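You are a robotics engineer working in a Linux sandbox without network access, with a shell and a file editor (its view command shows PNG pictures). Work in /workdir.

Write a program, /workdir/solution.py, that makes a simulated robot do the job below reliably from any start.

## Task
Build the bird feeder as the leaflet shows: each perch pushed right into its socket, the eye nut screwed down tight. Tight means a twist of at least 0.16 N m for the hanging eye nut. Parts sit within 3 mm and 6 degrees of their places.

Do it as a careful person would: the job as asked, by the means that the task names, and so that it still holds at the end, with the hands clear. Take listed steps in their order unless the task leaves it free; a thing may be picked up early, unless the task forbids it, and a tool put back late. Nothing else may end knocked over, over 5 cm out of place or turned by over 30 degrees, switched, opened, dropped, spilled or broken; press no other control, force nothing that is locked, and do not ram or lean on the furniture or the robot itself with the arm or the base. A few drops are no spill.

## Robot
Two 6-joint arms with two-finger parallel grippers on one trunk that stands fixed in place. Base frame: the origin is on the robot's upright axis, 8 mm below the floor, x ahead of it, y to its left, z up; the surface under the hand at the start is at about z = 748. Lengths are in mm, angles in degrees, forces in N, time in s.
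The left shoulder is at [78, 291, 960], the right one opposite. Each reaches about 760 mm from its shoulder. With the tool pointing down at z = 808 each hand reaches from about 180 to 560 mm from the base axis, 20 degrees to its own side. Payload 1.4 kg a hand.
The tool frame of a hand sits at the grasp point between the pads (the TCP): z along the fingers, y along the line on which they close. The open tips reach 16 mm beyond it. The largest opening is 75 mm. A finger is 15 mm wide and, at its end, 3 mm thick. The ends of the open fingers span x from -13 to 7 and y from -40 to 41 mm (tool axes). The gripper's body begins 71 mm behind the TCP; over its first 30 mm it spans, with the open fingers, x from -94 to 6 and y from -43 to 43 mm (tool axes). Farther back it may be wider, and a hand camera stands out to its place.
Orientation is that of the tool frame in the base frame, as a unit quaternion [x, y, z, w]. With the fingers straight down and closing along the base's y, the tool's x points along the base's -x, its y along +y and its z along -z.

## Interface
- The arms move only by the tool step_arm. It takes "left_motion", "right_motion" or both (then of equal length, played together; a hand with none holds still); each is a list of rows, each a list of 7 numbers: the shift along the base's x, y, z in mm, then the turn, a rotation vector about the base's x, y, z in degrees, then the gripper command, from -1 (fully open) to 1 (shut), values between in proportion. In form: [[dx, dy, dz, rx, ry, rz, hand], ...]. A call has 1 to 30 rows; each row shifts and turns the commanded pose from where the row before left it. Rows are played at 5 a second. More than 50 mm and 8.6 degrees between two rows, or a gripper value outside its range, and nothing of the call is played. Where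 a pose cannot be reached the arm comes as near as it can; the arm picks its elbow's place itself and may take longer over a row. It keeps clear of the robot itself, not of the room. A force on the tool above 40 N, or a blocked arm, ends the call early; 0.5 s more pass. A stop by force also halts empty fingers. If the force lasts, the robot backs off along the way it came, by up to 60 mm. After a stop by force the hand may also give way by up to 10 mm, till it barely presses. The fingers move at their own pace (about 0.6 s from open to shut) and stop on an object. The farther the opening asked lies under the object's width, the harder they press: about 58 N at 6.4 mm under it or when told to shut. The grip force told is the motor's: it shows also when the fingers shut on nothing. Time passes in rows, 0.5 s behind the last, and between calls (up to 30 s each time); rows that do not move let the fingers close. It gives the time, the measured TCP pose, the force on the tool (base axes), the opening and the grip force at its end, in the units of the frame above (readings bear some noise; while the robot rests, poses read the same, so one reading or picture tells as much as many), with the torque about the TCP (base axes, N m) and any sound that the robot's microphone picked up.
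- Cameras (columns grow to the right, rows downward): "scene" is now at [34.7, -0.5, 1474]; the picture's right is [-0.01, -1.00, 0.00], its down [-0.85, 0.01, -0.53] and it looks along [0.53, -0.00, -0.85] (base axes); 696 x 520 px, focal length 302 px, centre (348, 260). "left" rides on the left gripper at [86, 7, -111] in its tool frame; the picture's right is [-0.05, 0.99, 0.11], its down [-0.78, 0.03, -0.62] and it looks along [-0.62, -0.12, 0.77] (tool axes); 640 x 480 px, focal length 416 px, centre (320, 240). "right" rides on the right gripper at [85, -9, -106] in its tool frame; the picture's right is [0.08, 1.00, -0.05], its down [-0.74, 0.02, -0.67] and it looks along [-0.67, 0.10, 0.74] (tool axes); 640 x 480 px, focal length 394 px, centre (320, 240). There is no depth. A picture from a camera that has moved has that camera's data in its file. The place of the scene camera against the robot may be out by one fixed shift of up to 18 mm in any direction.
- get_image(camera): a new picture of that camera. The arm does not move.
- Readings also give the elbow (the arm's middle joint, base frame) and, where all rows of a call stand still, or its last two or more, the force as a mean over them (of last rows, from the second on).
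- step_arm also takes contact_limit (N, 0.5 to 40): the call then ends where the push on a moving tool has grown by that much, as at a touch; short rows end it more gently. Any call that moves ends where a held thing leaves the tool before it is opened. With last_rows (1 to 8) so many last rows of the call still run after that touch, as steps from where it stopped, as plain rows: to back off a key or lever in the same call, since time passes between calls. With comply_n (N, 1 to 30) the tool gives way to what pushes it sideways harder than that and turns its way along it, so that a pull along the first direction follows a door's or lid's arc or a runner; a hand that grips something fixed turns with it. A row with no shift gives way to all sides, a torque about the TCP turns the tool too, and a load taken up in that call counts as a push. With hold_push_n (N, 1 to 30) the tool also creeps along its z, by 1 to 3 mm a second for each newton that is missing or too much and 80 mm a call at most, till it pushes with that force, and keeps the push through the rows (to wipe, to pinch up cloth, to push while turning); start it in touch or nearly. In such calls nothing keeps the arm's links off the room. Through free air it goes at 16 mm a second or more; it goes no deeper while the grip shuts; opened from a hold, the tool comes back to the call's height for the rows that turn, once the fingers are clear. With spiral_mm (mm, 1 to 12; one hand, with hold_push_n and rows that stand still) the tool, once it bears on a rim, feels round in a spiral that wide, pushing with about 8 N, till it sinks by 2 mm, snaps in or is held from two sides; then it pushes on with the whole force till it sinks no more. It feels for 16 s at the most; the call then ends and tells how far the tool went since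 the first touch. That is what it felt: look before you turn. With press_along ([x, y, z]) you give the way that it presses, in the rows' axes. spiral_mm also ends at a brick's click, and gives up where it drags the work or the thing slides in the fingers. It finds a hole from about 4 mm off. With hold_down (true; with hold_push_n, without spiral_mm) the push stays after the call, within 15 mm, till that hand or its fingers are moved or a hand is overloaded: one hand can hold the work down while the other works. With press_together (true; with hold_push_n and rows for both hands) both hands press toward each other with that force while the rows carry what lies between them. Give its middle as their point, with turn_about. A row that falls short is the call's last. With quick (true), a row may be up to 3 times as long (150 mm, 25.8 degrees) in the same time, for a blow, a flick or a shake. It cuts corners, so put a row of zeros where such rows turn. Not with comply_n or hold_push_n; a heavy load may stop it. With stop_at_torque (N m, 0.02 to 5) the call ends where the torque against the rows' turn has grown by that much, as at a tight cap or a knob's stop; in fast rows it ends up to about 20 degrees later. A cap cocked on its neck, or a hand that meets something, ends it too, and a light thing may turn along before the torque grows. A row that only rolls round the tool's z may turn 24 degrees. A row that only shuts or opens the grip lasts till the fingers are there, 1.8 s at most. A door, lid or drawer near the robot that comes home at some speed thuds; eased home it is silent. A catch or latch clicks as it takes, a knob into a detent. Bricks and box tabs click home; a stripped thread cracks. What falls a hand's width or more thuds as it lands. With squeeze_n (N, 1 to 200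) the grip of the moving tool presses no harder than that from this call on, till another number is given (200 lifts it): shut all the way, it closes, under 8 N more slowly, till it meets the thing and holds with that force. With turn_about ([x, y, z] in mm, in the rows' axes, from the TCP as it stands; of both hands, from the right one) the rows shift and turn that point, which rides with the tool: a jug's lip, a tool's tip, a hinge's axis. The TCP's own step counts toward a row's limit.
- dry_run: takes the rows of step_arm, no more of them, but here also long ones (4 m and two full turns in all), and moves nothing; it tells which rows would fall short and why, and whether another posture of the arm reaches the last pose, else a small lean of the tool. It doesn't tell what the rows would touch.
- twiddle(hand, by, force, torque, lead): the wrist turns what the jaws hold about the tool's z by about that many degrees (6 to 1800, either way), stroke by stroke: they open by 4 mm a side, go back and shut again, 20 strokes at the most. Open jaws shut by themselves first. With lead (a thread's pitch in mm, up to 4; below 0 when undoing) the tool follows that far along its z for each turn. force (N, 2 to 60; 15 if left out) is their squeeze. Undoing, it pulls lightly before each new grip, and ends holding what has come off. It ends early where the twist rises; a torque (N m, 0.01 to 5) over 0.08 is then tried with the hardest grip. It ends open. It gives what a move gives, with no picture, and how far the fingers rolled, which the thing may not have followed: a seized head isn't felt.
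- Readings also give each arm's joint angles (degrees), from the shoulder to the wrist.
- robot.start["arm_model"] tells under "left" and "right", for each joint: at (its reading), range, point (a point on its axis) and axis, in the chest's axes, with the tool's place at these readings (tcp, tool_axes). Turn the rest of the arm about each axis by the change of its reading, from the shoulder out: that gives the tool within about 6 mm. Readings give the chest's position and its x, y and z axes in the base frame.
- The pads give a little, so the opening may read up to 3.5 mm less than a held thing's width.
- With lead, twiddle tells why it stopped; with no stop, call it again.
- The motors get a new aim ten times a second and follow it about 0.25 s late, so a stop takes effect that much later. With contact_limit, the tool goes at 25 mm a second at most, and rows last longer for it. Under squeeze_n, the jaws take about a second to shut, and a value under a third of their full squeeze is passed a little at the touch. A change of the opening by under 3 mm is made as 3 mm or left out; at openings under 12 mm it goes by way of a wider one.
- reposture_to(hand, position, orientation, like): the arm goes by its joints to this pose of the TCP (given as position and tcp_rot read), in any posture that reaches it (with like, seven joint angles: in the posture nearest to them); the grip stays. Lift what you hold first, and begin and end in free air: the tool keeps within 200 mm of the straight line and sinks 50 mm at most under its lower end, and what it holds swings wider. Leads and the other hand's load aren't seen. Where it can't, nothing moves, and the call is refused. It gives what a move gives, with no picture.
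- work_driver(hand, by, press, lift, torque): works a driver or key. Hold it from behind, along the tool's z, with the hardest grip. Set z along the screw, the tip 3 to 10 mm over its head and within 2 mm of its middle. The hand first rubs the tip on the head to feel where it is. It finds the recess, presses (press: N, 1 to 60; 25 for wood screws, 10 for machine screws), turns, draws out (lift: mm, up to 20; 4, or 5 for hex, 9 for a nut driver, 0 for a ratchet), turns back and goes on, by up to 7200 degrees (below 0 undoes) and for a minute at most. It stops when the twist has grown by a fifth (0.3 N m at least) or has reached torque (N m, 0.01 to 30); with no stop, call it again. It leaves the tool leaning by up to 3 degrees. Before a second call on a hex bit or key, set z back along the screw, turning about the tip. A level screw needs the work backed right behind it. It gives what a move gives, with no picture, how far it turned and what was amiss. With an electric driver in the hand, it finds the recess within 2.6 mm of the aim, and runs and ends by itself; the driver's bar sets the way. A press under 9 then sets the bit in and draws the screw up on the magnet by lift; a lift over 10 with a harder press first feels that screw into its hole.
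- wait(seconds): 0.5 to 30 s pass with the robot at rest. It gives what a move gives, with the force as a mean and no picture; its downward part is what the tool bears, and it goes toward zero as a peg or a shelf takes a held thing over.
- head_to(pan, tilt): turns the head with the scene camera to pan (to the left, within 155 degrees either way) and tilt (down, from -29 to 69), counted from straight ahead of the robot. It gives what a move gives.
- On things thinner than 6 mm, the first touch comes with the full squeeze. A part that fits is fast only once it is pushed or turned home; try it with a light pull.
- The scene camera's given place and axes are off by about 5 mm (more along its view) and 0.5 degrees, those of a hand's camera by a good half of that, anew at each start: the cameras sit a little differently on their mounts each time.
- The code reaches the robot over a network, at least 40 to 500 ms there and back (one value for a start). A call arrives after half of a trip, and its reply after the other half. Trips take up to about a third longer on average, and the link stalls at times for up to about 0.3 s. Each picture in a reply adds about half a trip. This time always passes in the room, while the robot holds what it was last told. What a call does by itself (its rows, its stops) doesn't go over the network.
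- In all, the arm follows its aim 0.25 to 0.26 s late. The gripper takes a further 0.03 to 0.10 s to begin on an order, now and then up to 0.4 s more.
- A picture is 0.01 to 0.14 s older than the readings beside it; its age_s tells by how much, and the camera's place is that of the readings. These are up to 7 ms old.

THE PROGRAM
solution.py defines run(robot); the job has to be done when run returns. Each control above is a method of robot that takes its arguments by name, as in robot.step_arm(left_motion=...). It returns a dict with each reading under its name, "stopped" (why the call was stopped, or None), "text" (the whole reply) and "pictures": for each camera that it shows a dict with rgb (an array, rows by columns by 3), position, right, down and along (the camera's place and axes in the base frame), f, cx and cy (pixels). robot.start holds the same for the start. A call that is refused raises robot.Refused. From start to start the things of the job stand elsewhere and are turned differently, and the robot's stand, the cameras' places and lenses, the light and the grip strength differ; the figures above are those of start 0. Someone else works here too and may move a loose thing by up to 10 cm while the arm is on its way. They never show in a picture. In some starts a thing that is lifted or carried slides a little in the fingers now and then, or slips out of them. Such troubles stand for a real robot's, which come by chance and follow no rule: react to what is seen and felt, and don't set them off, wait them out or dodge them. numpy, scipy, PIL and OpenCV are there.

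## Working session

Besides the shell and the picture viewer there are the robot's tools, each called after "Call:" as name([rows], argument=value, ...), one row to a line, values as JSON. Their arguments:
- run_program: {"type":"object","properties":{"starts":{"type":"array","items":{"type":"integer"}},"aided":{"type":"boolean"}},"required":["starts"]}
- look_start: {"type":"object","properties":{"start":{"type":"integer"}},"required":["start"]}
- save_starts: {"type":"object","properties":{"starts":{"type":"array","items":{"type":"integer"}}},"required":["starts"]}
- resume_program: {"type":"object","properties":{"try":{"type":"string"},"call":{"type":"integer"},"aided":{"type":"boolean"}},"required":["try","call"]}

Start 0 reads:
t: 0.0
left_position: [296.3, 153.7, 971.9]
left_tcp_rot: [0.001, 1.0, 0.001, 0.003]
left_contact_force: [-0.2, 0.7, 0.3]
left_torque: [0.01, 0.01, -0.02]
left_grip_width: 75.0
left_gripper_force: 0.1
left_joint angles: [27.7, 9.5, 0.0, 96.1, 74.2, 90.2, 27.5]
left_elbow: [116.0, 270.9, 1219.8]
right_position: [311.7, -119.5, 971.7]
right_tcp_rot: [-0.003, 1.0, -0.002, 0.002]
right_contact_force: [0.9, 0.1, -0.5]
right_torque: [-0.02, 0.0, 0.03]
right_grip_width: 75.0
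right_gripper_force: 0.0
right_joint angles: [31.6, 16.2, 0.0, 87.8, 75.8, 90.3, 31.2]
right_elbow: [139.9, -251.1, 1213.0]
chest position: [0.1, 0.1, 959.9]
chest axes: [[1.0, 0.0004, 0.0], [-0.0004, 1.0, 0.0], [0.0, 0.0, 1.0]]
head pan, tilt: [-0.4, 57.7]
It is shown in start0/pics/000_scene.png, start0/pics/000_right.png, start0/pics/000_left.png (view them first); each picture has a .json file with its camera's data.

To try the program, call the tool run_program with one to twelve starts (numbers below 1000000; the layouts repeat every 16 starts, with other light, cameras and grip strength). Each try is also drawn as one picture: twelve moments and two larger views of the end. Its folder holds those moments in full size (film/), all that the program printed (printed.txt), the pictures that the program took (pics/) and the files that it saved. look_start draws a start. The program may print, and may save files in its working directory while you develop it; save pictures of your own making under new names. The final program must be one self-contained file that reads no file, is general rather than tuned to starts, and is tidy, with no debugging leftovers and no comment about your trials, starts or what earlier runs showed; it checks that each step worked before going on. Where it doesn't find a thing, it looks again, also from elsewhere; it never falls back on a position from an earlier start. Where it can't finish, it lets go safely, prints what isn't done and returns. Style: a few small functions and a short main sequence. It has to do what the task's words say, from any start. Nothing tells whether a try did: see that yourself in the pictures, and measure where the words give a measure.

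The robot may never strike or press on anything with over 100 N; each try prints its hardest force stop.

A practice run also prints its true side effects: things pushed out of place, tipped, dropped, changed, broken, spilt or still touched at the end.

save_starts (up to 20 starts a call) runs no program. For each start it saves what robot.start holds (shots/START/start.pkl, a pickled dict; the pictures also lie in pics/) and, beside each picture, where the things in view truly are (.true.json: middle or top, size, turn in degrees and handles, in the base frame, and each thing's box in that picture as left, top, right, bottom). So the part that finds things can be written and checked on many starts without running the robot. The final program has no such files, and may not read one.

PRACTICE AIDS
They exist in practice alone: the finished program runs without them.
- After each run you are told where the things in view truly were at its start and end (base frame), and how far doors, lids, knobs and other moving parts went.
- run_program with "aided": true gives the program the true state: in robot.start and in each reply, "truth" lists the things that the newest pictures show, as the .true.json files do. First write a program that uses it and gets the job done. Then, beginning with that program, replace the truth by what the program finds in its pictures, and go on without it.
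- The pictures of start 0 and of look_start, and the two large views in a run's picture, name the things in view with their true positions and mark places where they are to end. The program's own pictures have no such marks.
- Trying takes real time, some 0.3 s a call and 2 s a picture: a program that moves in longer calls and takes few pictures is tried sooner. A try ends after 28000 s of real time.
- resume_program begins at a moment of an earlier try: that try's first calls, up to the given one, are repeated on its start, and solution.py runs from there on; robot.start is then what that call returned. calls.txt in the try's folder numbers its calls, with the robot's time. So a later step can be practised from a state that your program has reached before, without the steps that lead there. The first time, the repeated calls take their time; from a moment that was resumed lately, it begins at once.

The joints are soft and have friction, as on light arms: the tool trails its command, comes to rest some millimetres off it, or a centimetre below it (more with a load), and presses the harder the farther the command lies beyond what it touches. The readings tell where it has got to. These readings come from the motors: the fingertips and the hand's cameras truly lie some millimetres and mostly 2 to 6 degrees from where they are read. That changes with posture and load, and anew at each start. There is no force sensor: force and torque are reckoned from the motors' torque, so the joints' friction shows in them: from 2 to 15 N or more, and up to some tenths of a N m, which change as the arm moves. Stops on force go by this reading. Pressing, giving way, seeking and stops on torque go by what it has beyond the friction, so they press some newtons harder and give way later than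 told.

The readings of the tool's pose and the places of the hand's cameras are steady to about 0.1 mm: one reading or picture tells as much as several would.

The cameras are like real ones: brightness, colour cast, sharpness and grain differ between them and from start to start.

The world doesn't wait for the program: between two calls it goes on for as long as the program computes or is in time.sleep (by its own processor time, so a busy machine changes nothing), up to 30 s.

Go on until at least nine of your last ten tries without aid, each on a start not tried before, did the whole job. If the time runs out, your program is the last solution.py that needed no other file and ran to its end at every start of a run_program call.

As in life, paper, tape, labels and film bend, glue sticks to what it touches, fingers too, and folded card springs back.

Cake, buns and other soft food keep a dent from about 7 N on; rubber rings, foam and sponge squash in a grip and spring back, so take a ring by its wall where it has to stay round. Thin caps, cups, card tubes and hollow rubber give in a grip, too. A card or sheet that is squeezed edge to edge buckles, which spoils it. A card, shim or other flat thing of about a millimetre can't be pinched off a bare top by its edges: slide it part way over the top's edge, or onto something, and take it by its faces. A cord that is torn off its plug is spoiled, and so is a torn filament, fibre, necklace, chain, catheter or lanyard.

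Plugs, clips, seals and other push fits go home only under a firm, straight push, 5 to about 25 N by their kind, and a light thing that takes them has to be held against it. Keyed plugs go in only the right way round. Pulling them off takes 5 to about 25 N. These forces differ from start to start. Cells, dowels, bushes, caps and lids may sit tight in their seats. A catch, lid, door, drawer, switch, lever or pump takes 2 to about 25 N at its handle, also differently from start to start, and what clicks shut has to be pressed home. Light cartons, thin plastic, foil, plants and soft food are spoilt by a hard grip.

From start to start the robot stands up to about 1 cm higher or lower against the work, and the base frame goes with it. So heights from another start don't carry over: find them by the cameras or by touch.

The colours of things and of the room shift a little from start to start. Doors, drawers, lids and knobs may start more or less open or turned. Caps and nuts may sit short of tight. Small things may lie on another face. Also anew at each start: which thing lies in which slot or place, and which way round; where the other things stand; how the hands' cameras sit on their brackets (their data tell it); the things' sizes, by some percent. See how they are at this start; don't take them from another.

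```bash
cd /workdir; ls -laR . | head -50; cat start0/pics/*.json; nproc; free -g; python -V
```

```text
.:
total 16
drwxr-xr-x  4 agent agent 4096 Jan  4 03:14 .
drwxr-xr-x 22 root  root  4096 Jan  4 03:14 ..
drwxr-xr-x  2 agent agent 4096 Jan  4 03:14 pics
drwxr-xr-x  3 agent agent 4096 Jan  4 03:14 start0

./pics:
total 8
drwxr-xr-x 2 agent agent 4096 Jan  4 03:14 .
drwxr-xr-x 4 agent agent 4096 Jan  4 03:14 ..

./start0:
total 12
drwxr-xr-x 3 agent agent 4096 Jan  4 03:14 .
drwxr-xr-x 4 agent agent 4096 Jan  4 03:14 ..
drwxr-xr-x 2 agent agent 4096 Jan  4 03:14 pics

./start0/pics:
total 1376
drwxr-xr-x 2 agent agent   4096 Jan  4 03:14 .
drwxr-xr-x 3 agent agent   4096 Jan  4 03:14 ..
-rw-r--r-- 1 agent agent    196 Jan  1  1970 000_left.json
-rw-r--r-- 1 agent agent 407248 Jan  1  1970 000_left.png
-rw-r--r-- 1 agent agent    193 Jan  1  1970 000_right.json
-rw-r--r-- 1 agent agent 478032 Jan  1  1970 000_right.png
-rw-r--r-- 1 agent agent    192 Jan  1  1970 000_scene.json
-rw-r--r-- 1 agent agent 499702 Jan  1  1970 000_scene.png
{"position": [209.2, 159.5, 1082.1], "right": [0.0542, 0.993, -0.1051], "down": [0.7787, 0.0239, 0.6269], "along": [0.6251, -0.1158, -0.7719], "f": 415.8, "cx": 320.0, "cy": 240.0, "age_s": 0.097}{"position": [226.2, -128.9, 1078.6], "right": [-0.0876, 0.995, 0.0489], "down": [0.74, 0.0322, 0.6719], "along": [0.6669, 0.095, -0.7391], "f": 393.8, "cx": 320.0, "cy": 240.0, "age_s": 0.116}{"position": [34.7, -0.5, 1474.0], "right": [-0.0068, -1.0, 0.0], "down": [-0.8454, 0.0058, -0.5341], "along": [0.5341, -0.0036, -0.8454], "f": 302.0, "cx": 348.0, "cy": 260.0, "age_s": 0.112}2
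               total        used        free      shared  buff/cache   available
Mem:               3           0           3           0           0           3
Swap:              0           0           0
Python 3.13.15
```

View /workdir/start0/pics/000_scene.png

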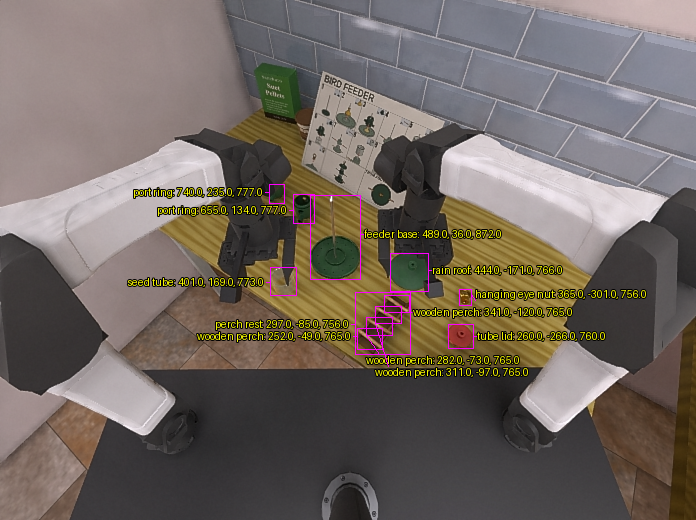

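View /workdir/start0/pics/000_right.png

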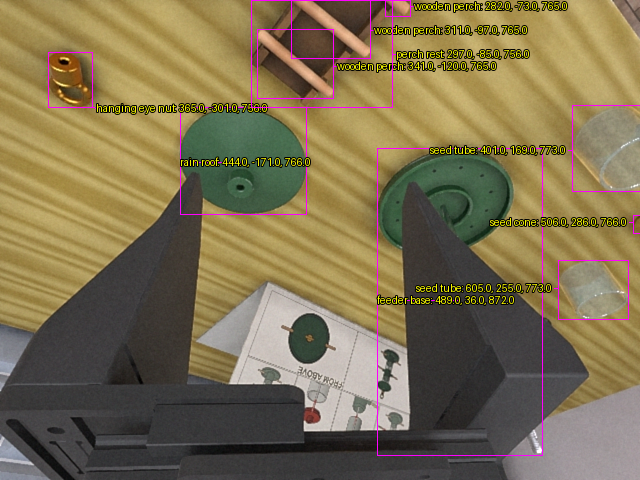

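View /workdir/start0/pics/000_left.png

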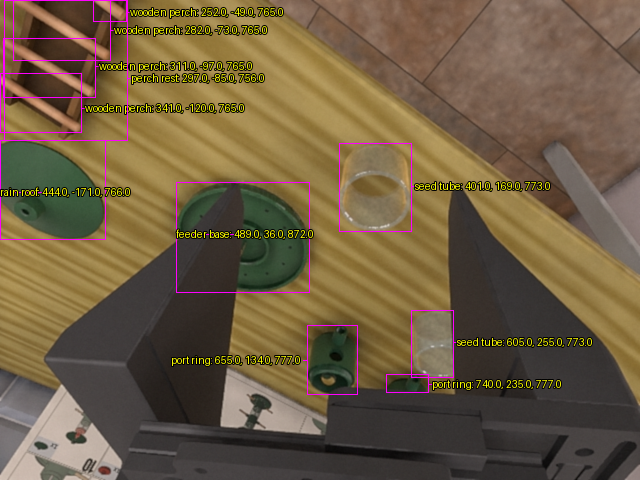

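Call:
save_starts(starts=[0,1,2,3,4,5,6,7,8,9,10,11,12,13,14,15])

```text
shots/0: start.pkl, pics/000_scene.true.json, pics/000_right.true.json, pics/000_left.true.json
shots/1: start.pkl, pics/000_scene.true.json, pics/000_right.true.json, pics/000_left.true.json
shots/2: start.pkl, pics/000_scene.true.json, pics/000_right.true.json, pics/000_left.true.json
shots/3: start.pkl, pics/000_scene.true.json, pics/000_right.true.json, pics/000_left.true.json
shots/4: start.pkl, pics/000_scene.true.json, pics/000_right.true.json, pics/000_left.true.json
shots/5: start.pkl, pics/000_scene.true.json, pics/000_right.true.json, pics/000_left.true.json
shots/6: start.pkl, pics/000_scene.true.json, pics/000_right.true.json, pics/000_left.true.json
shots/7: start.pkl, pics/000_scene.true.json, pics/000_right.true.json, pics/000_left.true.json
shots/8: start.pkl, pics/000_scene.true.json, pics/000_right.true.json, pics/000_left.true.json
shots/9: start.pkl, pics/000_scene.true.json, pics/000_right.true.json, pics/000_left.true.json
shots/10: start.pkl, pics/000_scene.true.json, pics/000_right.true.json, pics/000_left.true.json
shots/11: start.pkl, pics/000_scene.true.json, pics/000_right.true.json, pics/000_left.true.json
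shots/12: start.pkl, pics/000_scene.true.json, pics/000_right.true.json, pics/000_left.true.json
shots/13: start.pkl, pics/000_scene.true.json, pics/000_right.true.json, pics/000_left.true.json
shots/14: start.pkl, pics/000_scene.true.json, pics/000_right.true.json, pics/000_left.true.json
shots/15: start.pkl, pics/000_scene.true.json, pics/000_right.true.json, pics/000_left.true.json
```

Call:
look_start(start=1)

```text
t: 0.0
left_position: [306.3, 130.5, 997.7]
left_tcp_rot: [0.002, 1.0, -0.003, -0.001]
left_contact_force: [-0.3, -0.6, 0.6]
left_torque: [-0.01, 0.02, 0.03]
left_grip_width: 74.9
left_gripper_force: 0.1
left_joint angles: [30.1, 14.1, 0.0, 84.7, 81.1, 89.6, 29.9]
left_elbow: [133.0, 257.9, 1216.0]
right_position: [314.6, -108.8, 967.2]
right_tcp_rot: [0.0, 1.0, 0.004, 0.0]
right_contact_force: [-0.5, -0.5, -0.9]
right_torque: [0.04, -0.02, 0.01]
right_grip_width: 74.9
right_gripper_force: 0.0
right_joint angles: [32.4, 17.9, 0.0, 86.7, 75.1, 89.5, 32.4]
right_elbow: [145.1, -246.2, 1211.1]
chest position: [0.1, 0.2, 960.0]
chest axes: [[1.0, 0.0, 0.0], [0.0, 1.0, 0.0], [0.0, 0.0, 1.0]]
head pan, tilt: [-18.9, 61.2]
pictures: runs/002_start1/pics/000_scene.png, runs/002_start1/pics/000_right.png, runs/002_start1/pics/000_left.png
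```

```bash
cd /workdir; ls -R shots/0 runs; cat shots/0/pics/000_scene.true.json; python -c "
import pickle
d=pickle.load(open('shots/0/start.pkl','rb'))
for k,v in d.items():
    if k=='pictures':
        for c,p in v.items(): print(c,{a:(b if a!='rgb' else b.shape) for a,b in p.items()})
    else: print(k,':',v)
"
```

```text
runs:
002_start1

runs/002_start1:
pics

runs/002_start1/pics:
000_left.json
000_left.png
000_right.json
000_right.png
000_scene.json
000_scene.png

shots/0:
pics
start.pkl

shots/0/pics:
000_left.json
000_left.png
000_left.true.json
000_right.json
000_right.png
000_right.true.json
000_scene.json
000_scene.png
000_scene.true.json
{"time_s": 0.0, "things": [{"name": "feeder base", "centre": [489.0, 36.0, 872.0], "size": [140.0, 140.0, 247.0], "yaw": -95.0, "tilt": 0, "foot_top_z": [748.0, 995.0], "box": [310, 195, 360, 279]}, {"name": "seed cone", "centre": [506.0, 286.0, 766.0], "size": [38.0, 38.0, 35.0], "yaw": -88.0, "tilt": 0, "foot_top_z": [748.0, 783.0]}, {"name": "port ring", "centre": [655.0, 134.0, 777.0], "size": [96.0, 57.0, 58.0], "yaw": 169.0, "tilt": 0, "foot_top_z": [748.0, 806.0], "box": [293, 194, 314, 223]}, {"name": "wooden perch", "centre": [252.0, -49.0, 765.0], "size": [70.0, 8.0, 8.0], "yaw": 51.0, "tilt": 0, "foot_top_z": [761.0, 769.0], "box": [357, 328, 382, 349]}, {"name": "wooden perch", "centre": [282.0, -73.0, 765.0], "size": [70.0, 8.0, 8.0], "yaw": 56.0, "tilt": 0, "foot_top_z": [761.0, 769.0], "box": [366, 317, 392, 335]}, {"name": "seed tube", "centre": [401.0, 169.0, 773.0], "size": [57.0, 57.0, 50.0], "yaw": -105.0, "tilt": 0, "foot_top_z": [748.0, 798.0], "box": [270, 267, 296, 295]}, {"name": "port ring", "centre": [740.0, 235.0, 777.0], "size": [96.0, 57.0, 58.0], "yaw": 173.0, "tilt": 0, "foot_top_z": [748.0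, 806.0], "box": [269, 184, 284, 203]}, {"name": "wooden perch", "centre": [311.0, -97.0, 765.0], "size": [70.0, 8.0, 8.0], "yaw": 56.0, "tilt": 0, "foot_top_z": [761.0, 769.0], "box": [375, 306, 401, 323]}, {"name": "wooden perch", "centre": [341.0, -120.0, 765.0], "size": [70.0, 8.0, 8.0], "yaw": -129.0, "tilt": 0, "foot_top_z": [761.0, 769.0], "box": [384, 295, 409, 312]}, {"name": "seed tube", "centre": [605.0, 255.0, 773.0], "size": [57.0, 57.0, 50.0], "yaw": -61.0, "tilt": 0, "foot_top_z": [748.0, 798.0]}, {"name": "tube lid", "centre": [260.0, -266.0, 760.0], "size": [56.0, 56.0, 24.0], "yaw": -158.0, "tilt": 0, "foot_top_z": [748.0, 772.0], "box": [448, 324, 473, 348]}, {"name": "rain roof", "centre": [444.0, -171.0, 766.0], "size": [118.0, 118.0, 36.0], "yaw": -118.0, "tilt": 0, "foot_top_z": [748.0, 784.0], "box": [390, 253, 428, 291]}, {"name": "hanging eye nut", "centre": [365.0, -301.0, 756.0], "size": [34.0, 20.0, 44.0], "yaw": 71.0, "tilt": 106, "foot_top_z": [741.0, 772.0], "box": [459, 289, 471, 305]}, {"name": "perch rest", "centre": [297.0, -85.0, 756.0], "size": [55.0, 159.0, 16.0], "yaw": -129.0, "tilt": 0, "foot_top_z": [748.0, 764.0], "box": [355, 292, 410, 354]}]}stopped : None
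text : t: 0.0
left_position: [296.3, 153.7, 971.9]
left_tcp_rot: [0.001, 1.0, 0.001, 0.003]
left_contact_force: [-0.2, 0.7, 0.3]
left_torque: [0.01, 0.01, -0.02]
left_grip_width: 75.0
left_gripper_force: 0.1
left_joint angles: [27.7, 9.5, 0.0, 96.1, 74.2, 90.2, 27.5]
left_elbow: [116.0, 270.9, 1219.8]
right_position: [311.7, -119.5, 971.7]
right_tcp_rot: [-0.003, 1.0, -0.002, 0.002]
right_contact_force: [0.9, 0.1, -0.5]
right_torque: [-0.02, 0.0, 0.03]
right_grip_width: 75.0
right_gripper_force: 0.0
right_joint angles: [31.6, 16.2, 0.0, 87.8, 75.8, 90.3, 31.2]
right_elbow: [139.9, -251.1, 1213.0]
chest position: [0.1, 0.1, 959.9]
chest axes: [[1.0, 0.0004, 0.0], [-0.0004, 1.0, 0.0], [0.0, 0.0, 1.0]]
head pan, tilt: [-0.4, 57.7]
t : 0.0
left_position : [296.3, 153.7, 971.9]
left_tcp_rot : [0.001, 1.0, 0.001, 0.003]
left_contact_force : [-0.2, 0.7, 0.3]
left_torque : [0.01, 0.01, -0.02]
left_grip_width : 75.0
left_gripper_force : 0.1
left_joint angles : [27.7, 9.5, 0.0, 96.1, 74.2, 90.2, 27.5]
left_elbow : [116.0, 270.9, 1219.8]
right_position : [311.7, -119.5, 971.7]
right_tcp_rot : [-0.003, 1.0, -0.002, 0.002]
right_contact_force : [0.9, 0.1, -0.5]
right_torque : [-0.02, 0.0, 0.03]
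right_grip_width : 75.0
right_gripper_force : 0.0
right_joint angles : [31.6, 16.2, 0.0, 87.8, 75.8, 90.3, 31.2]
right_elbow : [139.9, -251.1, 1213.0]
chest position : [0.1, 0.1, 959.9]
chest axes : [[1.0, 0.0004, 0.0], [-0.0004, 1.0, 0.0], [0.0, 0.0, 1.0]]
head pan, tilt : [-0.4, 57.7]
scene {'position': array([ 3.470e+01, -5.000e-01,  1.474e+03]), 'right': array([-0.0068, -1.    ,  0.    ]), 'down': array([-0.8454,  0.0058, -0.5341]), 'along': array([ 0.5341, -0.0036, -0.8454]), 'f': 302.0, 'cx': 348.0, 'cy': 260.0, 'age_s': 0.112, 'rgb': (520, 696, 3)}
right {'position': array([ 226.2, -128.9, 1078.6]), 'right': array([-0.0876,  0.995 ,  0.0489]), 'down': array([0.74  , 0.0322, 0.6719]), 'along': array([ 0.6669,  0.095 , -0.7391]), 'f': 393.8, 'cx': 320.0, 'cy': 240.0, 'age_s': 0.116, 'rgb': (480, 640, 3)}
left {'position': array([ 209.2,  159.5, 1082.1]), 'right': array([ 0.0542,  0.993 , -0.1051]), 'down': array([0.7787, 0.0239, 0.6269]), 'along': array([ 0.6251, -0.1158, -0.7719]), 'f': 415.8, 'cx': 320.0, 'cy': 240.0, 'age_s': 0.097, 'rgb': (480, 640, 3)}
arm_model : {'left': {'at': [27.67, 9.46, 0.0, 96.14, 74.2, 90.24, 27.55], 'range': [[-148.0, 173.0], [-88.0, 118.0], [0.0, 0.0], [2.0, 175.0], [-88.0, 88.0], [2.0, 178.0], [-118.0, 118.0]], 'point': [[60.0, 300.0, -40.9], [77.7, 290.7, 0.0], [77.7, 290.7, 0.0], [116.1, 270.5, 260.4], [339.4, 153.4, 252.3], [374.6, 135.0, 178.4], [339.8, 153.4, 143.0]], 'axis': [[0.0, 0.0, -1.0], [0.4644, 0.8856, 0.0], [0.0, 0.0, 0.0], [0.4644, 0.8856, 0.0], [0.4644, 0.8856, 0.0], [0.8856, -0.4644, 0.0034], [-0.005, -0.0022, 1.0]], 'slides': [False, False, False, False, False, False, False], 'tcp': [296.5, 153.8, 11.8], 'tool_axes': [[-1.0, 0.0022, -0.005], [0.0022, 1.0, 0.0022], [0.005, 0.0022, -1.0]]}, 'right': {'at': [31.57, 16.24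, 0.0, 87.82, 75.84, 90.28, 31.25], 'range': [[-148.0, 173.0], [-88.0, 118.0], [0.0, 0.0], [2.0, 175.0], [-88.0, 88.0], [2.0, 178.0], [-118.0, 118.0]], 'point': [[60.0, -300.0, -40.9], [77.0, -289.5, 0.0], [77.0, -289.5, 0.0], [139.9, -250.8, 253.5], [354.8, -118.8, 252.1], [388.6, -98.1, 178.2], [355.1, -118.9, 142.8]], 'axis': [[0.0, 0.0, 1.0], [-0.5235, 0.852, 0.0], [0.0, 0.0, 0.0], [-0.5235, 0.852, 0.0], [-0.5235, 0.852, 0.0], [-0.852, -0.5235, -0.0017], [0.004, -0.0032, -1.0]], 'slides': [False, False, False, False, False, False, False], 'tcp': [311.6, -119.5, 11.7], 'tool_axes': [[-1.0, -0.0057, -0.004], [-0.0057, 1.0, -0.0032], [0.004, -0.0032, -1.0]]}}
```

View /workdir/runs/002_start1/pics/000_scene.png

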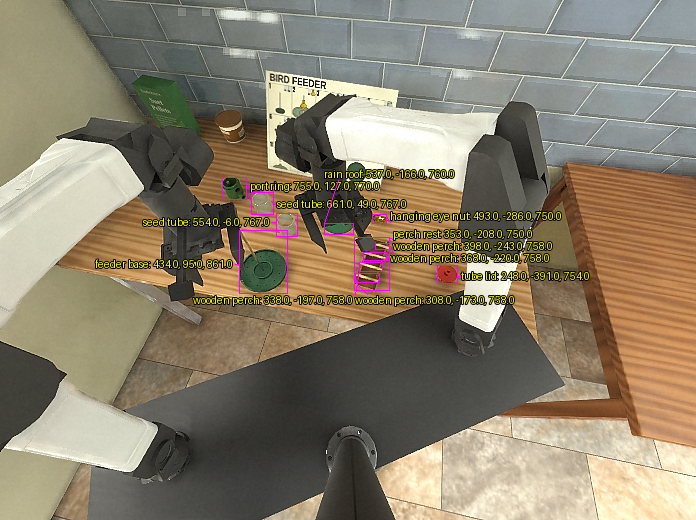

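```bash
cd /workdir; mkdir -p tools tmp; cat > tools/tab.py <<'E'
import json,pickle,sys,glob
for s in range(16):
    seen={}
    for c in ['scene','left','right']:
        for t in json.load(open(f'shots/{s}/pics/000_{c}.true.json'))['things']:
            seen[(t['name'],tuple(t['centre']))]=t
    d=pickle.load(open(f'shots/{s}/start.pkl','rb'))
    print('==',s,d['left_position'],d['right_position'],d['head pan, tilt'])
    for k,t in sorted(seen.items()):
        if 'perch' in k[0] and 'rest' not in k[0]: continue
        print('  ',t['name'],[int(x) for x in t['centre']],[int(x) for x in t['size']],int(t['yaw']),t['tilt'])
E
python tools/tab.py | head -200
python - <<'E'
from PIL import Image
for g in range(2):
    M=Image.new('RGB',(696*3,400*3))
    for i in range(8):
        im=Image.open(f'/workdir/shots/{g*8+i}/pics/000_scene.png').crop((0,20,696,420))
        M.paste(im,((i%3)*696,(i//3)*400))
    M.save(f'/workdir/tmp/m{g}.png')
E
```

```text
== 0 [296.3, 153.7, 971.9] [311.7, -119.5, 971.7] [-0.4, 57.7]
   feeder base [489, 36, 872] [140, 140, 247] -95 0
   hanging eye nut [365, -301, 756] [34, 20, 44] 71 106
   perch rest [297, -85, 756] [55, 159, 16] -129 0
   port ring [655, 134, 777] [96, 57, 58] 169 0
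   port ring [740, 235, 777] [96, 57, 58] 173 0
   rain roof [444, -171, 766] [118, 118, 36] -118 0
   seed cone [506, 286, 766] [38, 38, 35] -88 0
   seed tube [401, 169, 773] [57, 57, 50] -105 0
   seed tube [605, 255, 773] [57, 57, 50] -61 0
   tube lid [260, -266, 760] [56, 56, 24] -158 0
== 1 [306.3, 130.5, 997.7] [314.6, -108.8, 967.2] [-18.9, 61.2]
   feeder base [434, 95, 861] [134, 134, 236] -92 0
   hanging eye nut [493, -286, 750] [32, 19, 42] 129 106
   perch rest [353, -208, 750] [60, 158, 15] -128 0
   port ring [677, 252, 770] [92, 54, 55] 76 0
   port ring [755, 127, 770] [92, 54, 55] 33 0
   rain roof [537, -166, 760] [113, 113, 34] -12 0
   seed cone [541, 338, 759] [36, 36, 33] 156 0
   seed tube [554, -6, 767] [54, 54, 48] -105 0
   seed tube [661, 49, 767] [54, 54, 48] 75 0
   tube lid [248, -391, 754] [54, 54, 23] -1 0
== 2 [302.0, 141.0, 963.8] [303.4, -138.5, 963.2] [9.0, 53.0]
   feeder base [492, 113, 861] [138, 138, 244] 3 0
   hanging eye nut [574, -158, 747] [33, 20, 44] -18 106
   perch rest [483, -28, 747] [57, 152, 14] -81 0
   port ring [544, 505, 768] [95, 56, 57] 66 0
   port ring [575, 369, 768] [95, 56, 57] -57 0
   rain roof [638, -26, 757] [116, 116, 36] -87 0
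   seed cone [430, 407, 757] [37, 37, 35] -165 0
   seed tube [367, 202, 764] [56, 56, 49] -98 0
   seed tube [563, -261, 764] [56, 56, 49] -146 0
   tube lid [471, 269, 751] [55, 55, 24] 9 0
== 3 [315.3, 299.7, 972.8] [298.3, -404.4, 971.8] [2.9, 48.3]
   feeder base [528, 56, 877] [146, 146, 258] 102 0
   hanging eye nut [601, -124, 756] [35, 21, 46] -21 106
   perch rest [471, -128, 755] [64, 156, 14] -93 0
   port ring [490, 419, 778] [100, 59, 61] 49 0
   port ring [538, 329, 778] [100, 59, 61] 7 0
   rain roof [435, -279, 767] [123, 123, 38] 172 0
   seed cone [348, 401, 766] [40, 40, 37] 148 0
   seed tube [445, 526, 774] [59, 59, 52] -17 0
   seed tube [483, 235, 774] [59, 59, 52] 26 0
   tube lid [607, -241, 760] [59, 59, 25] -165 0
== 4 [293.6, 262.3, 964.9] [292.6, -413.2, 984.2] [5.7, 51.0]
   feeder base [366, 108, 860] [134, 134, 237] 155 0
   hanging eye nut [498, -200, 749] [32, 19, 42] 50 106
   perch rest [347, -93, 750] [62, 161, 16] -90 0
   port ring [401, 233, 770] [92, 55, 56] 10 0
   port ring [543, 163, 770] [92, 55, 56] -8 0
   rain roof [551, -13, 759] [113, 113, 35] 153 0
   seed cone [290, 362, 759] [36, 36, 34] -154 0
   seed tube [378, 466, 766] [55, 55, 48] -98 0
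   seed tube [410, 338, 766] [55, 55, 48] -41 0
   tube lid [334, -221, 753] [54, 54, 23] -171 0
== 5 [264.8, 70.4, 1007.2] [329.7, -216.3, 994.6] [-12.5, 49.4]
   feeder base [456, -102, 863] [145, 145, 255] 160 0
   hanging eye nut [508, -394, 744] [35, 21, 46] -52 106
   perch rest [425, -242, 744] [61, 143, 16] -97 0
   port ring [641, 149, 766] [99, 59, 60] -70 0
   port ring [702, -70, 766] [99, 59, 60] 54 0
   rain roof [621, -209, 755] [121, 121, 37] -7 0
   seed cone [420, 133, 754] [39, 39, 36] -34 0
   seed tube [454, 275, 762] [59, 59, 52] -53 0
   seed tube [577, 6, 762] [59, 59, 52] 85 0
   tube lid [640, -408, 748] [58, 58, 25] -140 0
== 6 [319.3, 234.1, 988.0] [270.6, -40.4, 967.7] [13.6, 56.1]
   feeder base [468, 106, 863] [135, 135, 238] -19 0
   hanging eye nut [706, -214, 752] [32, 19, 43] -15 106
   perch rest [424, -159, 752] [63, 152, 15] -97 0
   port ring [494, 347, 772] [92, 55, 56] -8 0
   port ring [569, 298, 772] [92, 55, 56] -104 0
   rain roof [588, -110, 761] [113, 113, 35] -44 0
   seed cone [470, 240, 761] [36, 36, 34] 110 0
   seed tube [371, 282, 768] [55, 55, 48] 53 0
   seed tube [388, 447, 768] [55, 55, 48] 16 0
   tube lid [482, -275, 756] [54, 54, 23] -40 0
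== 7 [266.5, 56.0, 985.6] [285.7, -271.2, 993.6] [-1.1, 56.1]
   feeder base [504, -155, 858] [134, 134, 237] -117 0
   hanging eye nut [380, -392, 747] [32, 19, 42] 102 106
   perch rest [385, -297, 748] [64, 141, 16] -103 0
   port ring [480, 239, 768] [92, 55, 56] -62 0
   port ring [686, 81, 768] [92, 55, 56] 63 0
   rain roof [583, -313, 757] [113, 113, 35] 179 0
   seed cone [341, -185, 756] [36, 36, 34] -103 0
   seed tube [487, 60, 764] [55, 55, 48] 119 0
   seed tube [692, -189, 764] [55, 55, 48] 159 0
   tube lid [536, -495, 751] [54, 54, 23] 65 0
== 8 [307.6, 123.1, 998.9] [255.0, -471.6, 971.5] [3.9, 60.6]
   feeder base [534, -105, 878] [147, 147, 259] -14 0
   hanging eye nut [432, -337, 757] [35, 21, 46] 95 106
   perch rest [376, -239, 756] [58, 142, 15] -104 0
   port ring [477, 95, 779] [101, 60, 61] -38 0
   port ring [523, 262, 779] [101, 60, 61] 159 0
   rain roof [562, -343, 767] [123, 123, 38] -88 0
   seed cone [387, 74, 767] [40, 40, 37] -107 0
   seed tube [477, 389, 775] [60, 60, 52] -90 0
   seed tube [725, 28, 775] [60, 60, 52] 140 0
   tube lid [321, -405, 761] [59, 59, 25] -110 0
== 9 [267.3, 453.8, 1027.0] [256.7, -471.7, 969.9] [-4.3, 52.3]
   feeder base [607, -66, 869] [138, 138, 244] 177 0
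   hanging eye nut [461, -367, 755] [33, 20, 44] -15 106
   perch rest [413, -233, 754] [65, 156, 14] -94 0
   port ring [586, 106, 776] [95, 56, 57] 92 0
   port ring [651, 257, 776] [95, 56, 57] -111 0
   rain roof [583, -257, 765] [116, 116, 36] -98 0
   seed cone [458, 197, 764] [37, 37, 35] 119 0
   seed tube [425, 69, 772] [56, 56, 49] 18 0
   seed tube [493, 344, 772] [56, 56, 49] 63 0
   tube lid [439, -128, 759] [55, 55, 24] 166 0
== 10 [325.3, 225.3, 974.1] [288.8, -421.2, 995.3] [12.0, 51.7]
   feeder base [495, 115, 867] [134, 134, 236] 114 0
   hanging eye nut [684, -336, 757] [32, 19, 42] -176 106
   perch rest [454, -31, 756] [64, 146, 14] -75 0
   port ring [429, 323, 777] [92, 54, 55] 169 0
   port ring [686, 51, 777] [92, 54, 55] 51 0
   rain roof [691, -199, 766] [112, 112, 34] -82 0
   seed cone [356, 462, 766] [36, 36, 33] -29 0
   seed tube [486, 415, 773] [54, 54, 48] -74 0
   seed tube [612, 316, 773] [54, 54, 48] -169 0
   tube lid [414, -273, 761] [53, 53, 23] 38 0
== 11 [337.4, 205.8, 955.0] [321.5, -83.4, 955.4] [4.7, 53.6]
   feeder base [592, 36, 853] [139, 139, 245] -116 0
   hanging eye nut [440, -309, 739] [33, 20, 44] -7 106
   perch rest [417, -116, 739] [64, 145, 16] -79 0
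   port ring [468, 162, 759] [95, 56, 57] -27 0
   port ring [509, 246, 759] [95, 56, 57] -24 0
   rain roof [605, -208, 749] [117, 117, 36] -137 0
   seed cone [345, -221, 748] [38, 38, 35] 104 0
   seed tube [401, 297, 755] [56, 56, 50] -80 0
   seed tube [438, 425, 755] [56, 56, 50] -137 0
   tube lid [682, 179, 743] [55, 55, 24] -58 0
== 12 [272.8, 452.9, 968.3] [254.5, -474.4, 1011.2] [8.7, 58.0]
   feeder base [472, -67, 874] [146, 146, 257] -117 0
   hanging eye nut [546, -346, 754] [35, 21, 46] -6 106
   perch rest [483, -198, 752] [59, 140, 14] -86 0
   port ring [467, 163, 776] [100, 59, 60] 177 0
   port ring [626, 244, 776] [100, 59, 60] -101 0
   rain roof [757, -324, 764] [123, 123, 38] -11 0
   seed cone [639, 38, 764] [39, 39, 36] -149 0
   seed tube [512, 351, 771] [59, 59, 52] -175 0
   seed tube [637, 409, 771] [59, 59, 52] 160 0
   tube lid [653, -122, 758] [58, 58, 25] -39 0
== 13 [314.9, 106.3, 975.3] [290.6, -161.4, 1000.2] [-1.5, 57.5]
   feeder base [470, 15, 878] [146, 146, 257] 103 0
   hanging eye nut [437, -359, 758] [35, 21, 46] 177 106
   perch rest [303, -179, 757] [61, 157, 14] -87 0
   port ring [372, 245, 780] [100, 59, 60] -33 0
   port ring [572, 351, 780] [100, 59, 60] -27 0
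   rain roof [492, -191, 768] [123, 123, 38] 112 0
   seed cone [560, 193, 768] [39, 39, 36] 27 0
   seed tube [317, 134, 776] [59, 59, 52] 29 0
   seed tube [482, 410, 776] [59, 59, 52] 68 0
   tube lid [308, -381, 762] [58, 58, 25] -28 0
== 14 [292.6, 405.7, 968.5] [316.3, -347.8, 963.6] [35.2, 53.4]
   feeder base [490, 263, 867] [139, 139, 246] -67 0
   hanging eye nut [583, -87, 752] [34, 20, 44] 167 106
   perch rest [365, -3, 752] [57, 149, 15] -71 0
   port ring [292, 247, 773] [95, 57, 58] -77 0
   port ring [461, 500, 773] [95, 57, 58] -22 0
   rain roof [556, 93, 762] [117, 117, 36] 3 0
   seed cone [475, -114, 762] [38, 38, 35] 105 0
   seed tube [297, 604, 769] [57, 57, 50] -28 0
   seed tube [370, 437, 769] [57, 57, 50] 140 0
   tube lid [262, 469, 756] [56, 56, 24] 97 0
== 15 [289.3, 268.7, 1012.7] [311.8, -361.2, 967.2] [24.7, 60.4]
   feeder base [578, 270, 875] [147, 147, 259] 103 0
   hanging eye nut [578, 49, 753] [35, 21, 46] 168 106
   perch rest [428, 51, 753] [62, 149, 16] -50 0
   port ring [420, 440, 775] [101, 60, 61] 159 0
   port ring [459, 575, 775] [101, 60, 61] 44 0
   rain roof [471, -133, 764] [124, 124, 38] 51 0
   seed cone [288, 269, 763] [40, 40, 37] -51 0
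   seed tube [265, 435, 771] [60, 60, 53] 163 0
   seed tube [417, 234, 771] [60, 60, 53] -5 0
   tube lid [271, 569, 758] [59, 59, 25] 4 0
```

View /workdir/tmp/m0.png

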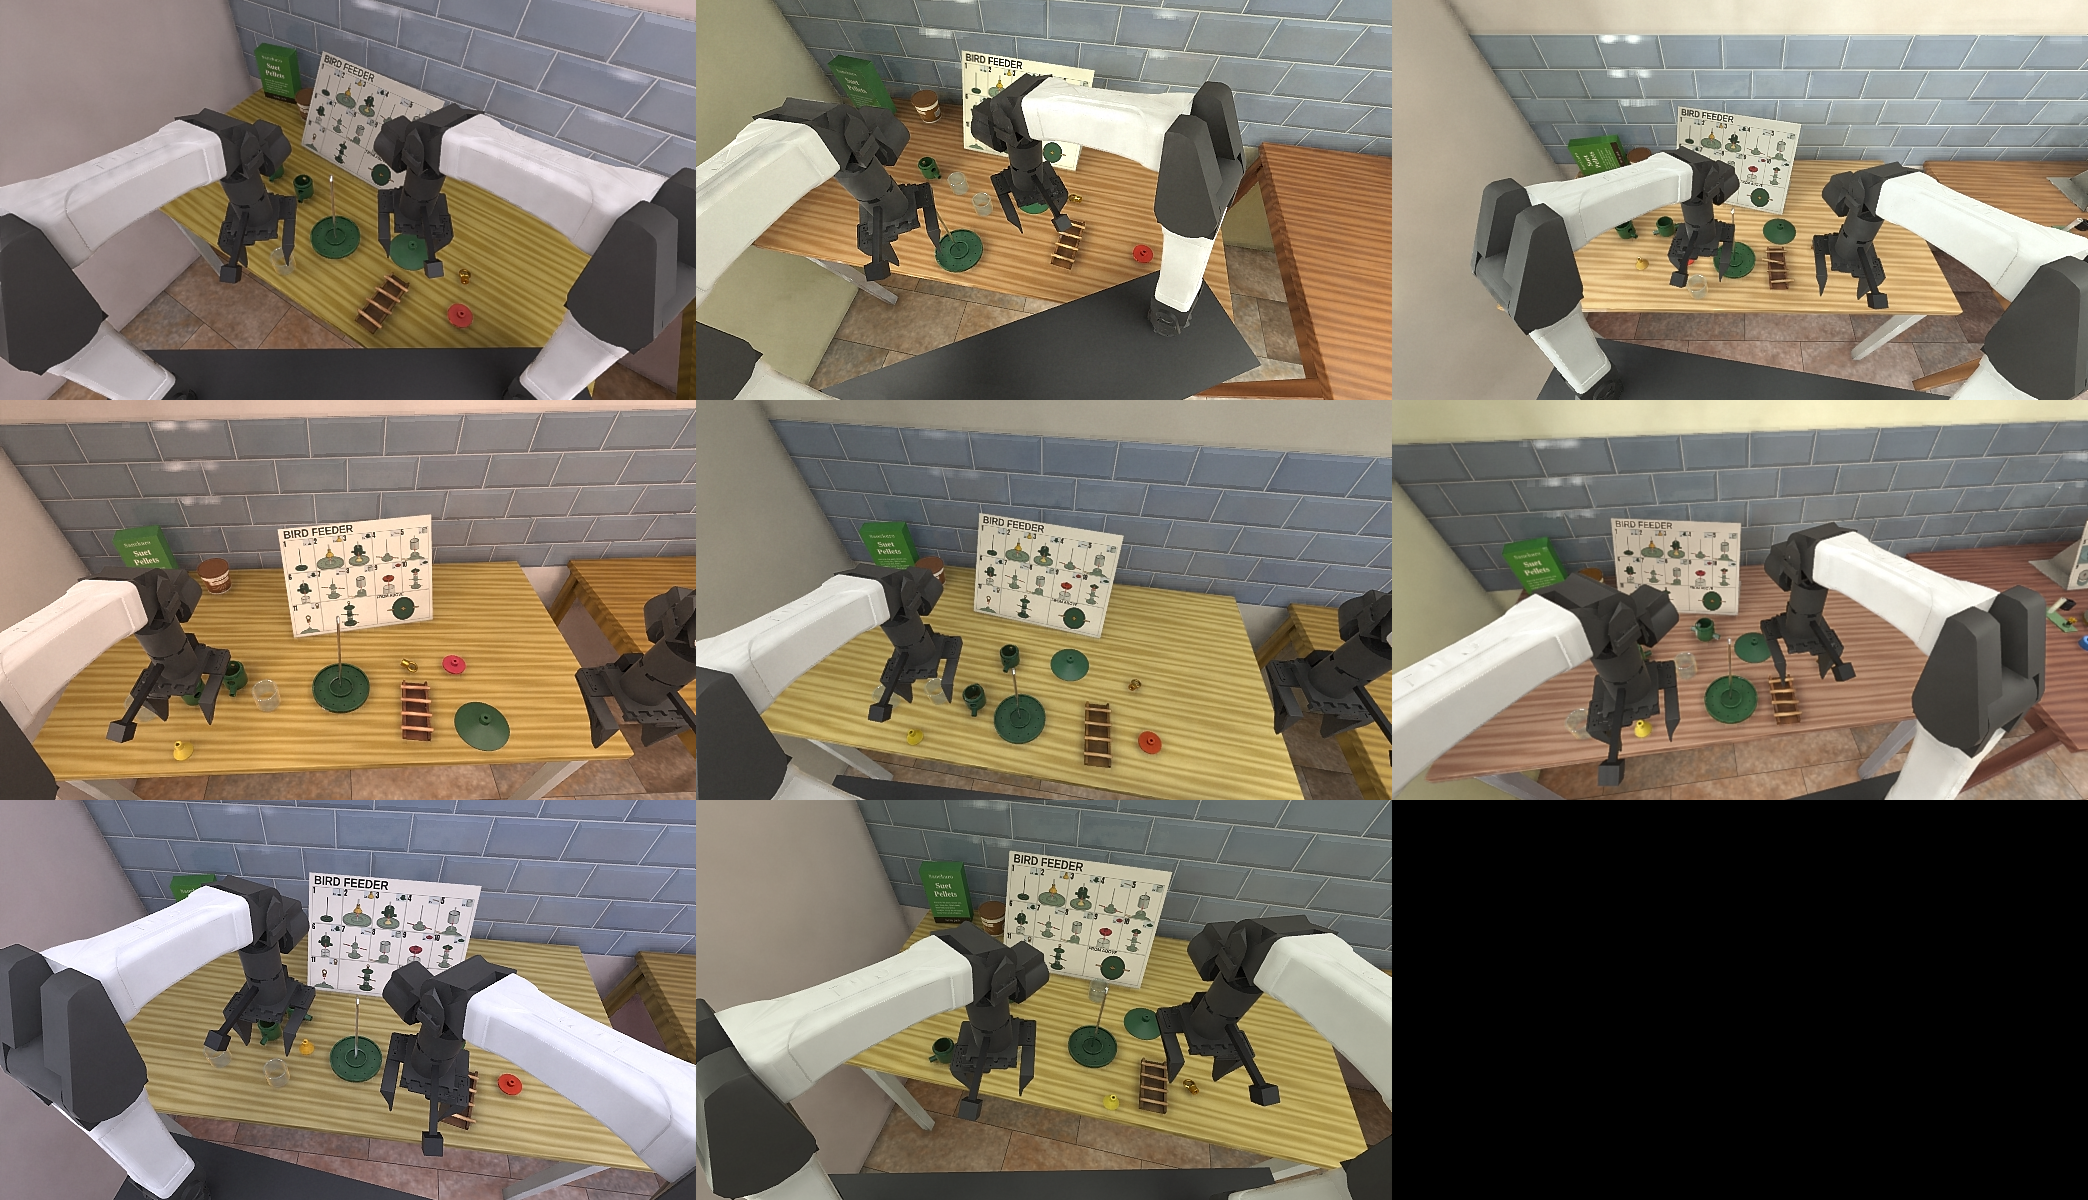

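```bash
cd /workdir; cat > tools/common.py <<'E'
import numpy as np, pickle, json
from scipy.spatial.transform import Rotation as Rot
def ray(p,u,v):
    d=np.array(p['along'])+np.array(p['right'])*(u-p['cx'])/p['f']+np.array(p['down'])*(v-p['cy'])/p['f']
    return d/np.linalg.norm(d)
def onz(p,u,v,z):
    d=ray(p,u,v); o=np.array(p['position']); return o+d*(z-o[2])/d[2]
def proj(p,X):
    d=np.array(X)-np.array(p['position']); z=d@np.array(p['along'])
    return np.stack([p['cx']+p['f']*(d@np.array(p['right']))/z,p['cy']+p['f']*(d@np.array(p['down']))/z],-1)
E
python - <<'E'
import sys; sys.path.insert(0,'/workdir/tools')
from common import *
d=pickle.load(open('/workdir/shots/3/start.pkl','rb'))
p=d['pictures']['scene']
print(onz(p,294,258,750),onz(p,433,240,750))
for z in (900,930,960,1000): print(onz(p,278,150,z),onz(p,431,136,z))
E
```

```text
[703.54395078 194.35035671 750.        ] [ 797.9799753  -216.77561042  750.        ]
[1032.70185738  279.71671437  900.        ] [1147.04002333 -222.20549558  900.        ]
[982.42983882 265.68968951 930.        ] [1090.9383906  -210.64165318  930.        ]
[932.15782026 251.66266464 960.        ] [1034.83675786 -199.07781078  960.        ]
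[ 865.12846217  232.95996482 1000.        ] [ 960.03458089 -183.65935425 1000.        ]
```

```bash
cd /workdir; cat > tools/lib0.py <<'E'
import numpy as np, pickle
from scipy.spatial.transform import Rotation as Rot
DOWN=Rot.from_quat([0,1,0,0])
def rz(a): return Rot.from_euler('z',a,degrees=True)
def ry(a): return Rot.from_euler('y',a,degrees=True)
def rx(a): return Rot.from_euler('x',a,degrees=True)
class R:
    def __init__(s,robot):
        s.r=robot; s.last=robot.start; s.log=[]
        s.cmd={h:[np.array(s.last[h+'_position'],float),Rot.from_quat(s.last[h+'_tcp_rot'])] for h in('left','right')}
        s.g={'left':-1,'right':-1}
    def pos(s,h): return np.array(s.last[h+'_position'],float)
    def rot(s,h): return Rot.from_quat(s.last[h+'_tcp_rot'])
    def call(s,name,**k):
        r=getattr(s.r,name)(**k)
        if 'left_position' in r: s.last=r
        s.log.append((name,k,r))
        return r
    def move(s,h,p,q=None,g=None,step=35,still=2,**k):
        p0,q0=s.cmd[h]; q=q0 if q is None else q; p=np.array(p,float)
        if g is not None: s.g[h]=g
        d=p-p0; w=(q*q0.inv()).as_rotvec(degrees=True)
        n=int(max(1,np.ceil(np.linalg.norm(d)/step),np.ceil(np.linalg.norm(w)/7)))
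        rows=[[*(d/n),*(w/n),s.g[h]]]*n+[[0]*6+[s.g[h]]]*still
        rows=[[float(x) for x in r] for r in rows]
        for i in range(0,len(rows),30):
            r=s.call('step_arm',**{h+'_motion':rows[i:i+30]},**k)
        s.cmd[h]=[p,q]
        print(h,'cmd',p.round(1),'err',(s.pos(h)-p).round(1),(s.rot(h)*q.inv()).as_rotvec(degrees=True).round(1),'F',r[h+'_contact_force'],r['stopped'],r[h+'_joint angles'])
        return r
    def save(s):
        pickle.dump(s.log,open('log.pkl','wb'))
E
cat tools/lib0.py > solution.py; cat >> solution.py <<'E'
def run(robot):
    s=R(robot)
    print(robot.start['text'])
    r=s.move('left',[300,380,1000])
    print(r['text'], r['pictures'].keys())
    s.move('right',[350,-250,1080])
    s.move('right',[560,-120,1130],ry(-45)*DOWN); s.call('get_image',camera='right')
    s.move('right',[660,-120,1110],ry(-50)*DOWN); r=s.call('get_image',camera='right')
    print(r['text'])
    s.move('right',[660,0,1110],ry(-50)*DOWN); s.call('get_image',camera='right')
    s.move('right',[660,100,1110],ry(-50)*DOWN); s.call('get_image',camera='right')
    s.move('right',[660,-130,1110],ry(-50)*DOWN)
    s.move('right',[690,-130,1020],ry(-55)*DOWN); s.call('get_image',camera='right')
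    s.call('get_image',camera='scene')
    s.save()
E
```

```text
(no output)
```

Call:
run_program(starts=[3], aided=true)

```text
start 3: the program ran to its end; ended at 14 s after 14 calls; force stops 0; side effects: none; picture: runs/003_start3/film.png
truly, at the start (base frame, mm): feeder base middle [528.0, 56.0, 877.0], turned 102.0 degrees; seed cone middle [348.0, 401.0, 766.0], turned 148.0 degrees; port ring middle [538.0, 329.0, 778.0], turned 7.0 degrees; wooden perch middle [415.0, -125.0, 763.0], turned -93.0 degrees; wooden perch middle [452.0, -127.0, 763.0], turned 87.0 degrees; seed tube middle [483.0, 235.0, 774.0], turned 26.0 degrees; port ring middle [490.0, 419.0, 778.0], turned 49.0 degrees; wooden perch middle [489.0, -129.0, 763.0], turned -93.0 degrees; wooden perch middle [527.0, -131.0, 763.0], turned -91.0 degrees; seed tube middle [445.0, 526.0, 774.0], turned -17.0 degrees; tube lid middle [607.0, -241.0, 760.0], turned -165.0 degrees; rain roof middle [435.0, -279.0, 767.0], turned 172.0 degrees; hanging eye nut middle [601.0, -124.0, 756.0], turned -21.0 degrees; perch rest middle [471.0, -128.0, 755.0], turned -93.0 degrees
truly, at the end (base frame, mm): feeder base middle [528.0, 56.0, 877.0], turned 102.0 degrees; seed cone middle [348.0, 401.0, 766.0], turned 148.0 degrees; port ring middle [538.0, 329.0, 778.0], turned 7.0 degrees; wooden perch middle [415.0, -125.0, 763.0], turned -93.0 degrees; wooden perch middle [452.0, -127.0, 763.0], turned 87.0 degrees; seed tube middle [483.0, 235.0, 774.0], turned 26.0 degrees; port ring middle [490.0, 419.0, 778.0], turned 49.0 degrees; wooden perch middle [489.0, -129.0, 763.0], turned -93.0 degrees; wooden perch middle [527.0, -131.0, 763.0], turned -91.0 degrees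; seed tube middle [445.0, 526.0, 774.0], turned -17.0 degrees; tube lid middle [607.0, -241.0, 760.0], turned -165.0 degrees; rain roof middle [435.0, -279.0, 767.0], turned 172.0 degrees; hanging eye nut middle [601.0, -124.0, 756.0], turned -21.0 degrees; perch rest middle [471.0, -128.0, 755.0], turned -93.0 degrees; leaflet middle [832.0, 17.0, 880.0], turned -78.0 degrees
9, 0.0, 100.0, 74.1, 90.6, -0.1]
left_elbow: [107.0, 299.9, 1223.3]
right_position: [298.3, -404.4, 971.8]
right_tcp_rot: [0.003, 1.0, -0.005, 0.0]
right_contact_force: [0.7, -0.5, -0.7]
right_torque: [0.0, 0.02, -0.02]
right_grip_width: 75.0
right_gripper_force: 0.1
right_joint angles: [-20.0, 6.2, 0.0, 99.9, 73.7, 90.5, -19.8]
right_elbow: [105.0, -317.1, 1222.2]
chest position: [-0.2, 0.2, 959.9]
chest axes: [[1.0, -0.0002, 0.0], [0.0002, 1.0, 0.0], [0.0, 0.0, 1.0]]
head pan, tilt: [2.9, 48.3]
left cmd [ 300.  380. 1000.] err [-1.5 -0.7 -4.3] [0.1 0.8 0.2] F [-1.8, -1.4, -2.5] None [-15.1, 5.2, 0.0, 95.7, 79.6, 90.9, -15.4]
t: 1.6
left_position: [298.5, 379.3, 995.7]
left_tcp_rot: [0.003, 1.0, 0.006, -0.007]
left_contact_force: [-1.8, -1.4, -2.5]
left_mean force: [-1.02, -0.55, -2.44]
left_torque: [0.05, -0.04, 0.05]
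left_grip_width: 75.0
left_gripper_force: 0.1
left_joint angles: [-15.1, 5.2, 0.0, 95.7, 79.6, 90.9, -15.4]
left_elbow: [102.1, 310.8, 1223.0]
right_position: [298.4, -404.5, 971.8]
right_tcp_rot: [0.003, 1.0, -0.005, 0.0]
right_contact_force: [0.5, -0.8, -0.5]
right_mean force: [0.15, 0.2, 0.13]
right_torque: [0.0, 0.02, 0.01]
right_grip_width: 75.0
right_gripper_force: 0.0
right_joint angles: [-20.0, 6.2, 0.0, 99.9, 73.7, 90.6, -19.8]
right_elbow: [106.0, -317.1, 1221.9]
left joints allow a turn about the tool's z of: [100.0, -140.0]
chest position: [-0.2, 0.2, 959.9]
chest axes: [[1.0, 0.0, 0.0], [0.0, 1.0, 0.0], [0.0, 0.0, 1.0]]
head pan, tilt: [2.9, 48.3] dict_keys([])
right cmd [ 350. -250. 1080.] err [-23.8 -69.5 -49.7] [ 0.1 -0.1  0.2] F [-4.9, 0.3, -2.7] None [-3.4, 9.4, 0.0, 82.9, 87.6, 90.4, -3.3]
right cmd [ 560. -120. 1130.] err [-28.3 -70.8 -50.9] [-0.   0.6  0.4] F [-3.8, -0.8, -3.0] None [15.7, 19.9, 0.0, 66.8, 50.0, 100.7, 11.1]
right cmd [ 660. -120. 1110.] err [-26.4 -66.  -40.5] [ 0.2 -0.9  0.1] F [1.5, 1.2, 2.6] None [13.5, 42.3, 0.0, 37.9, 49.7, 100.2, 8.6]
taken
right cmd [ 660.    0. 1110.] err [ -23.8 -140.2  -48.3] [-0.1 -0.4  0.2] F [-3.1, -1.4, -0.6] None [18.5, 53.8, 0.0, 17.8, 59.6, 104.0, 11.9]
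right cmd [ 660.  100. 1110.] err [ -24.9 -233.7  -47.2] [ 0.1 -0.6  0.4] F [-1.0, -1.3, 0.5] None [19.2, 54.4, 0.0, 16.6, 60.0, 104.4, 12.2]
right cmd [ 660. -130. 1110.] err [ -24.7 -234.6  -47.9] [-0.3 -0.4 -0.2] F [-5.8, 1.7, -2.2] None [-7.6, 38.4, 0.0, 46.2, 45.1, 84.5, -4.9]
right cmd [ 690. -130. 1020.] err [ -22.5 -236.6  -41.9] [-0.5 -0.9 -0.1] F [0.7, -0.2, 1.0] None [-7.5, 38.8, 0.0, 68.7, 16.7, 84.1, -4.6]
```

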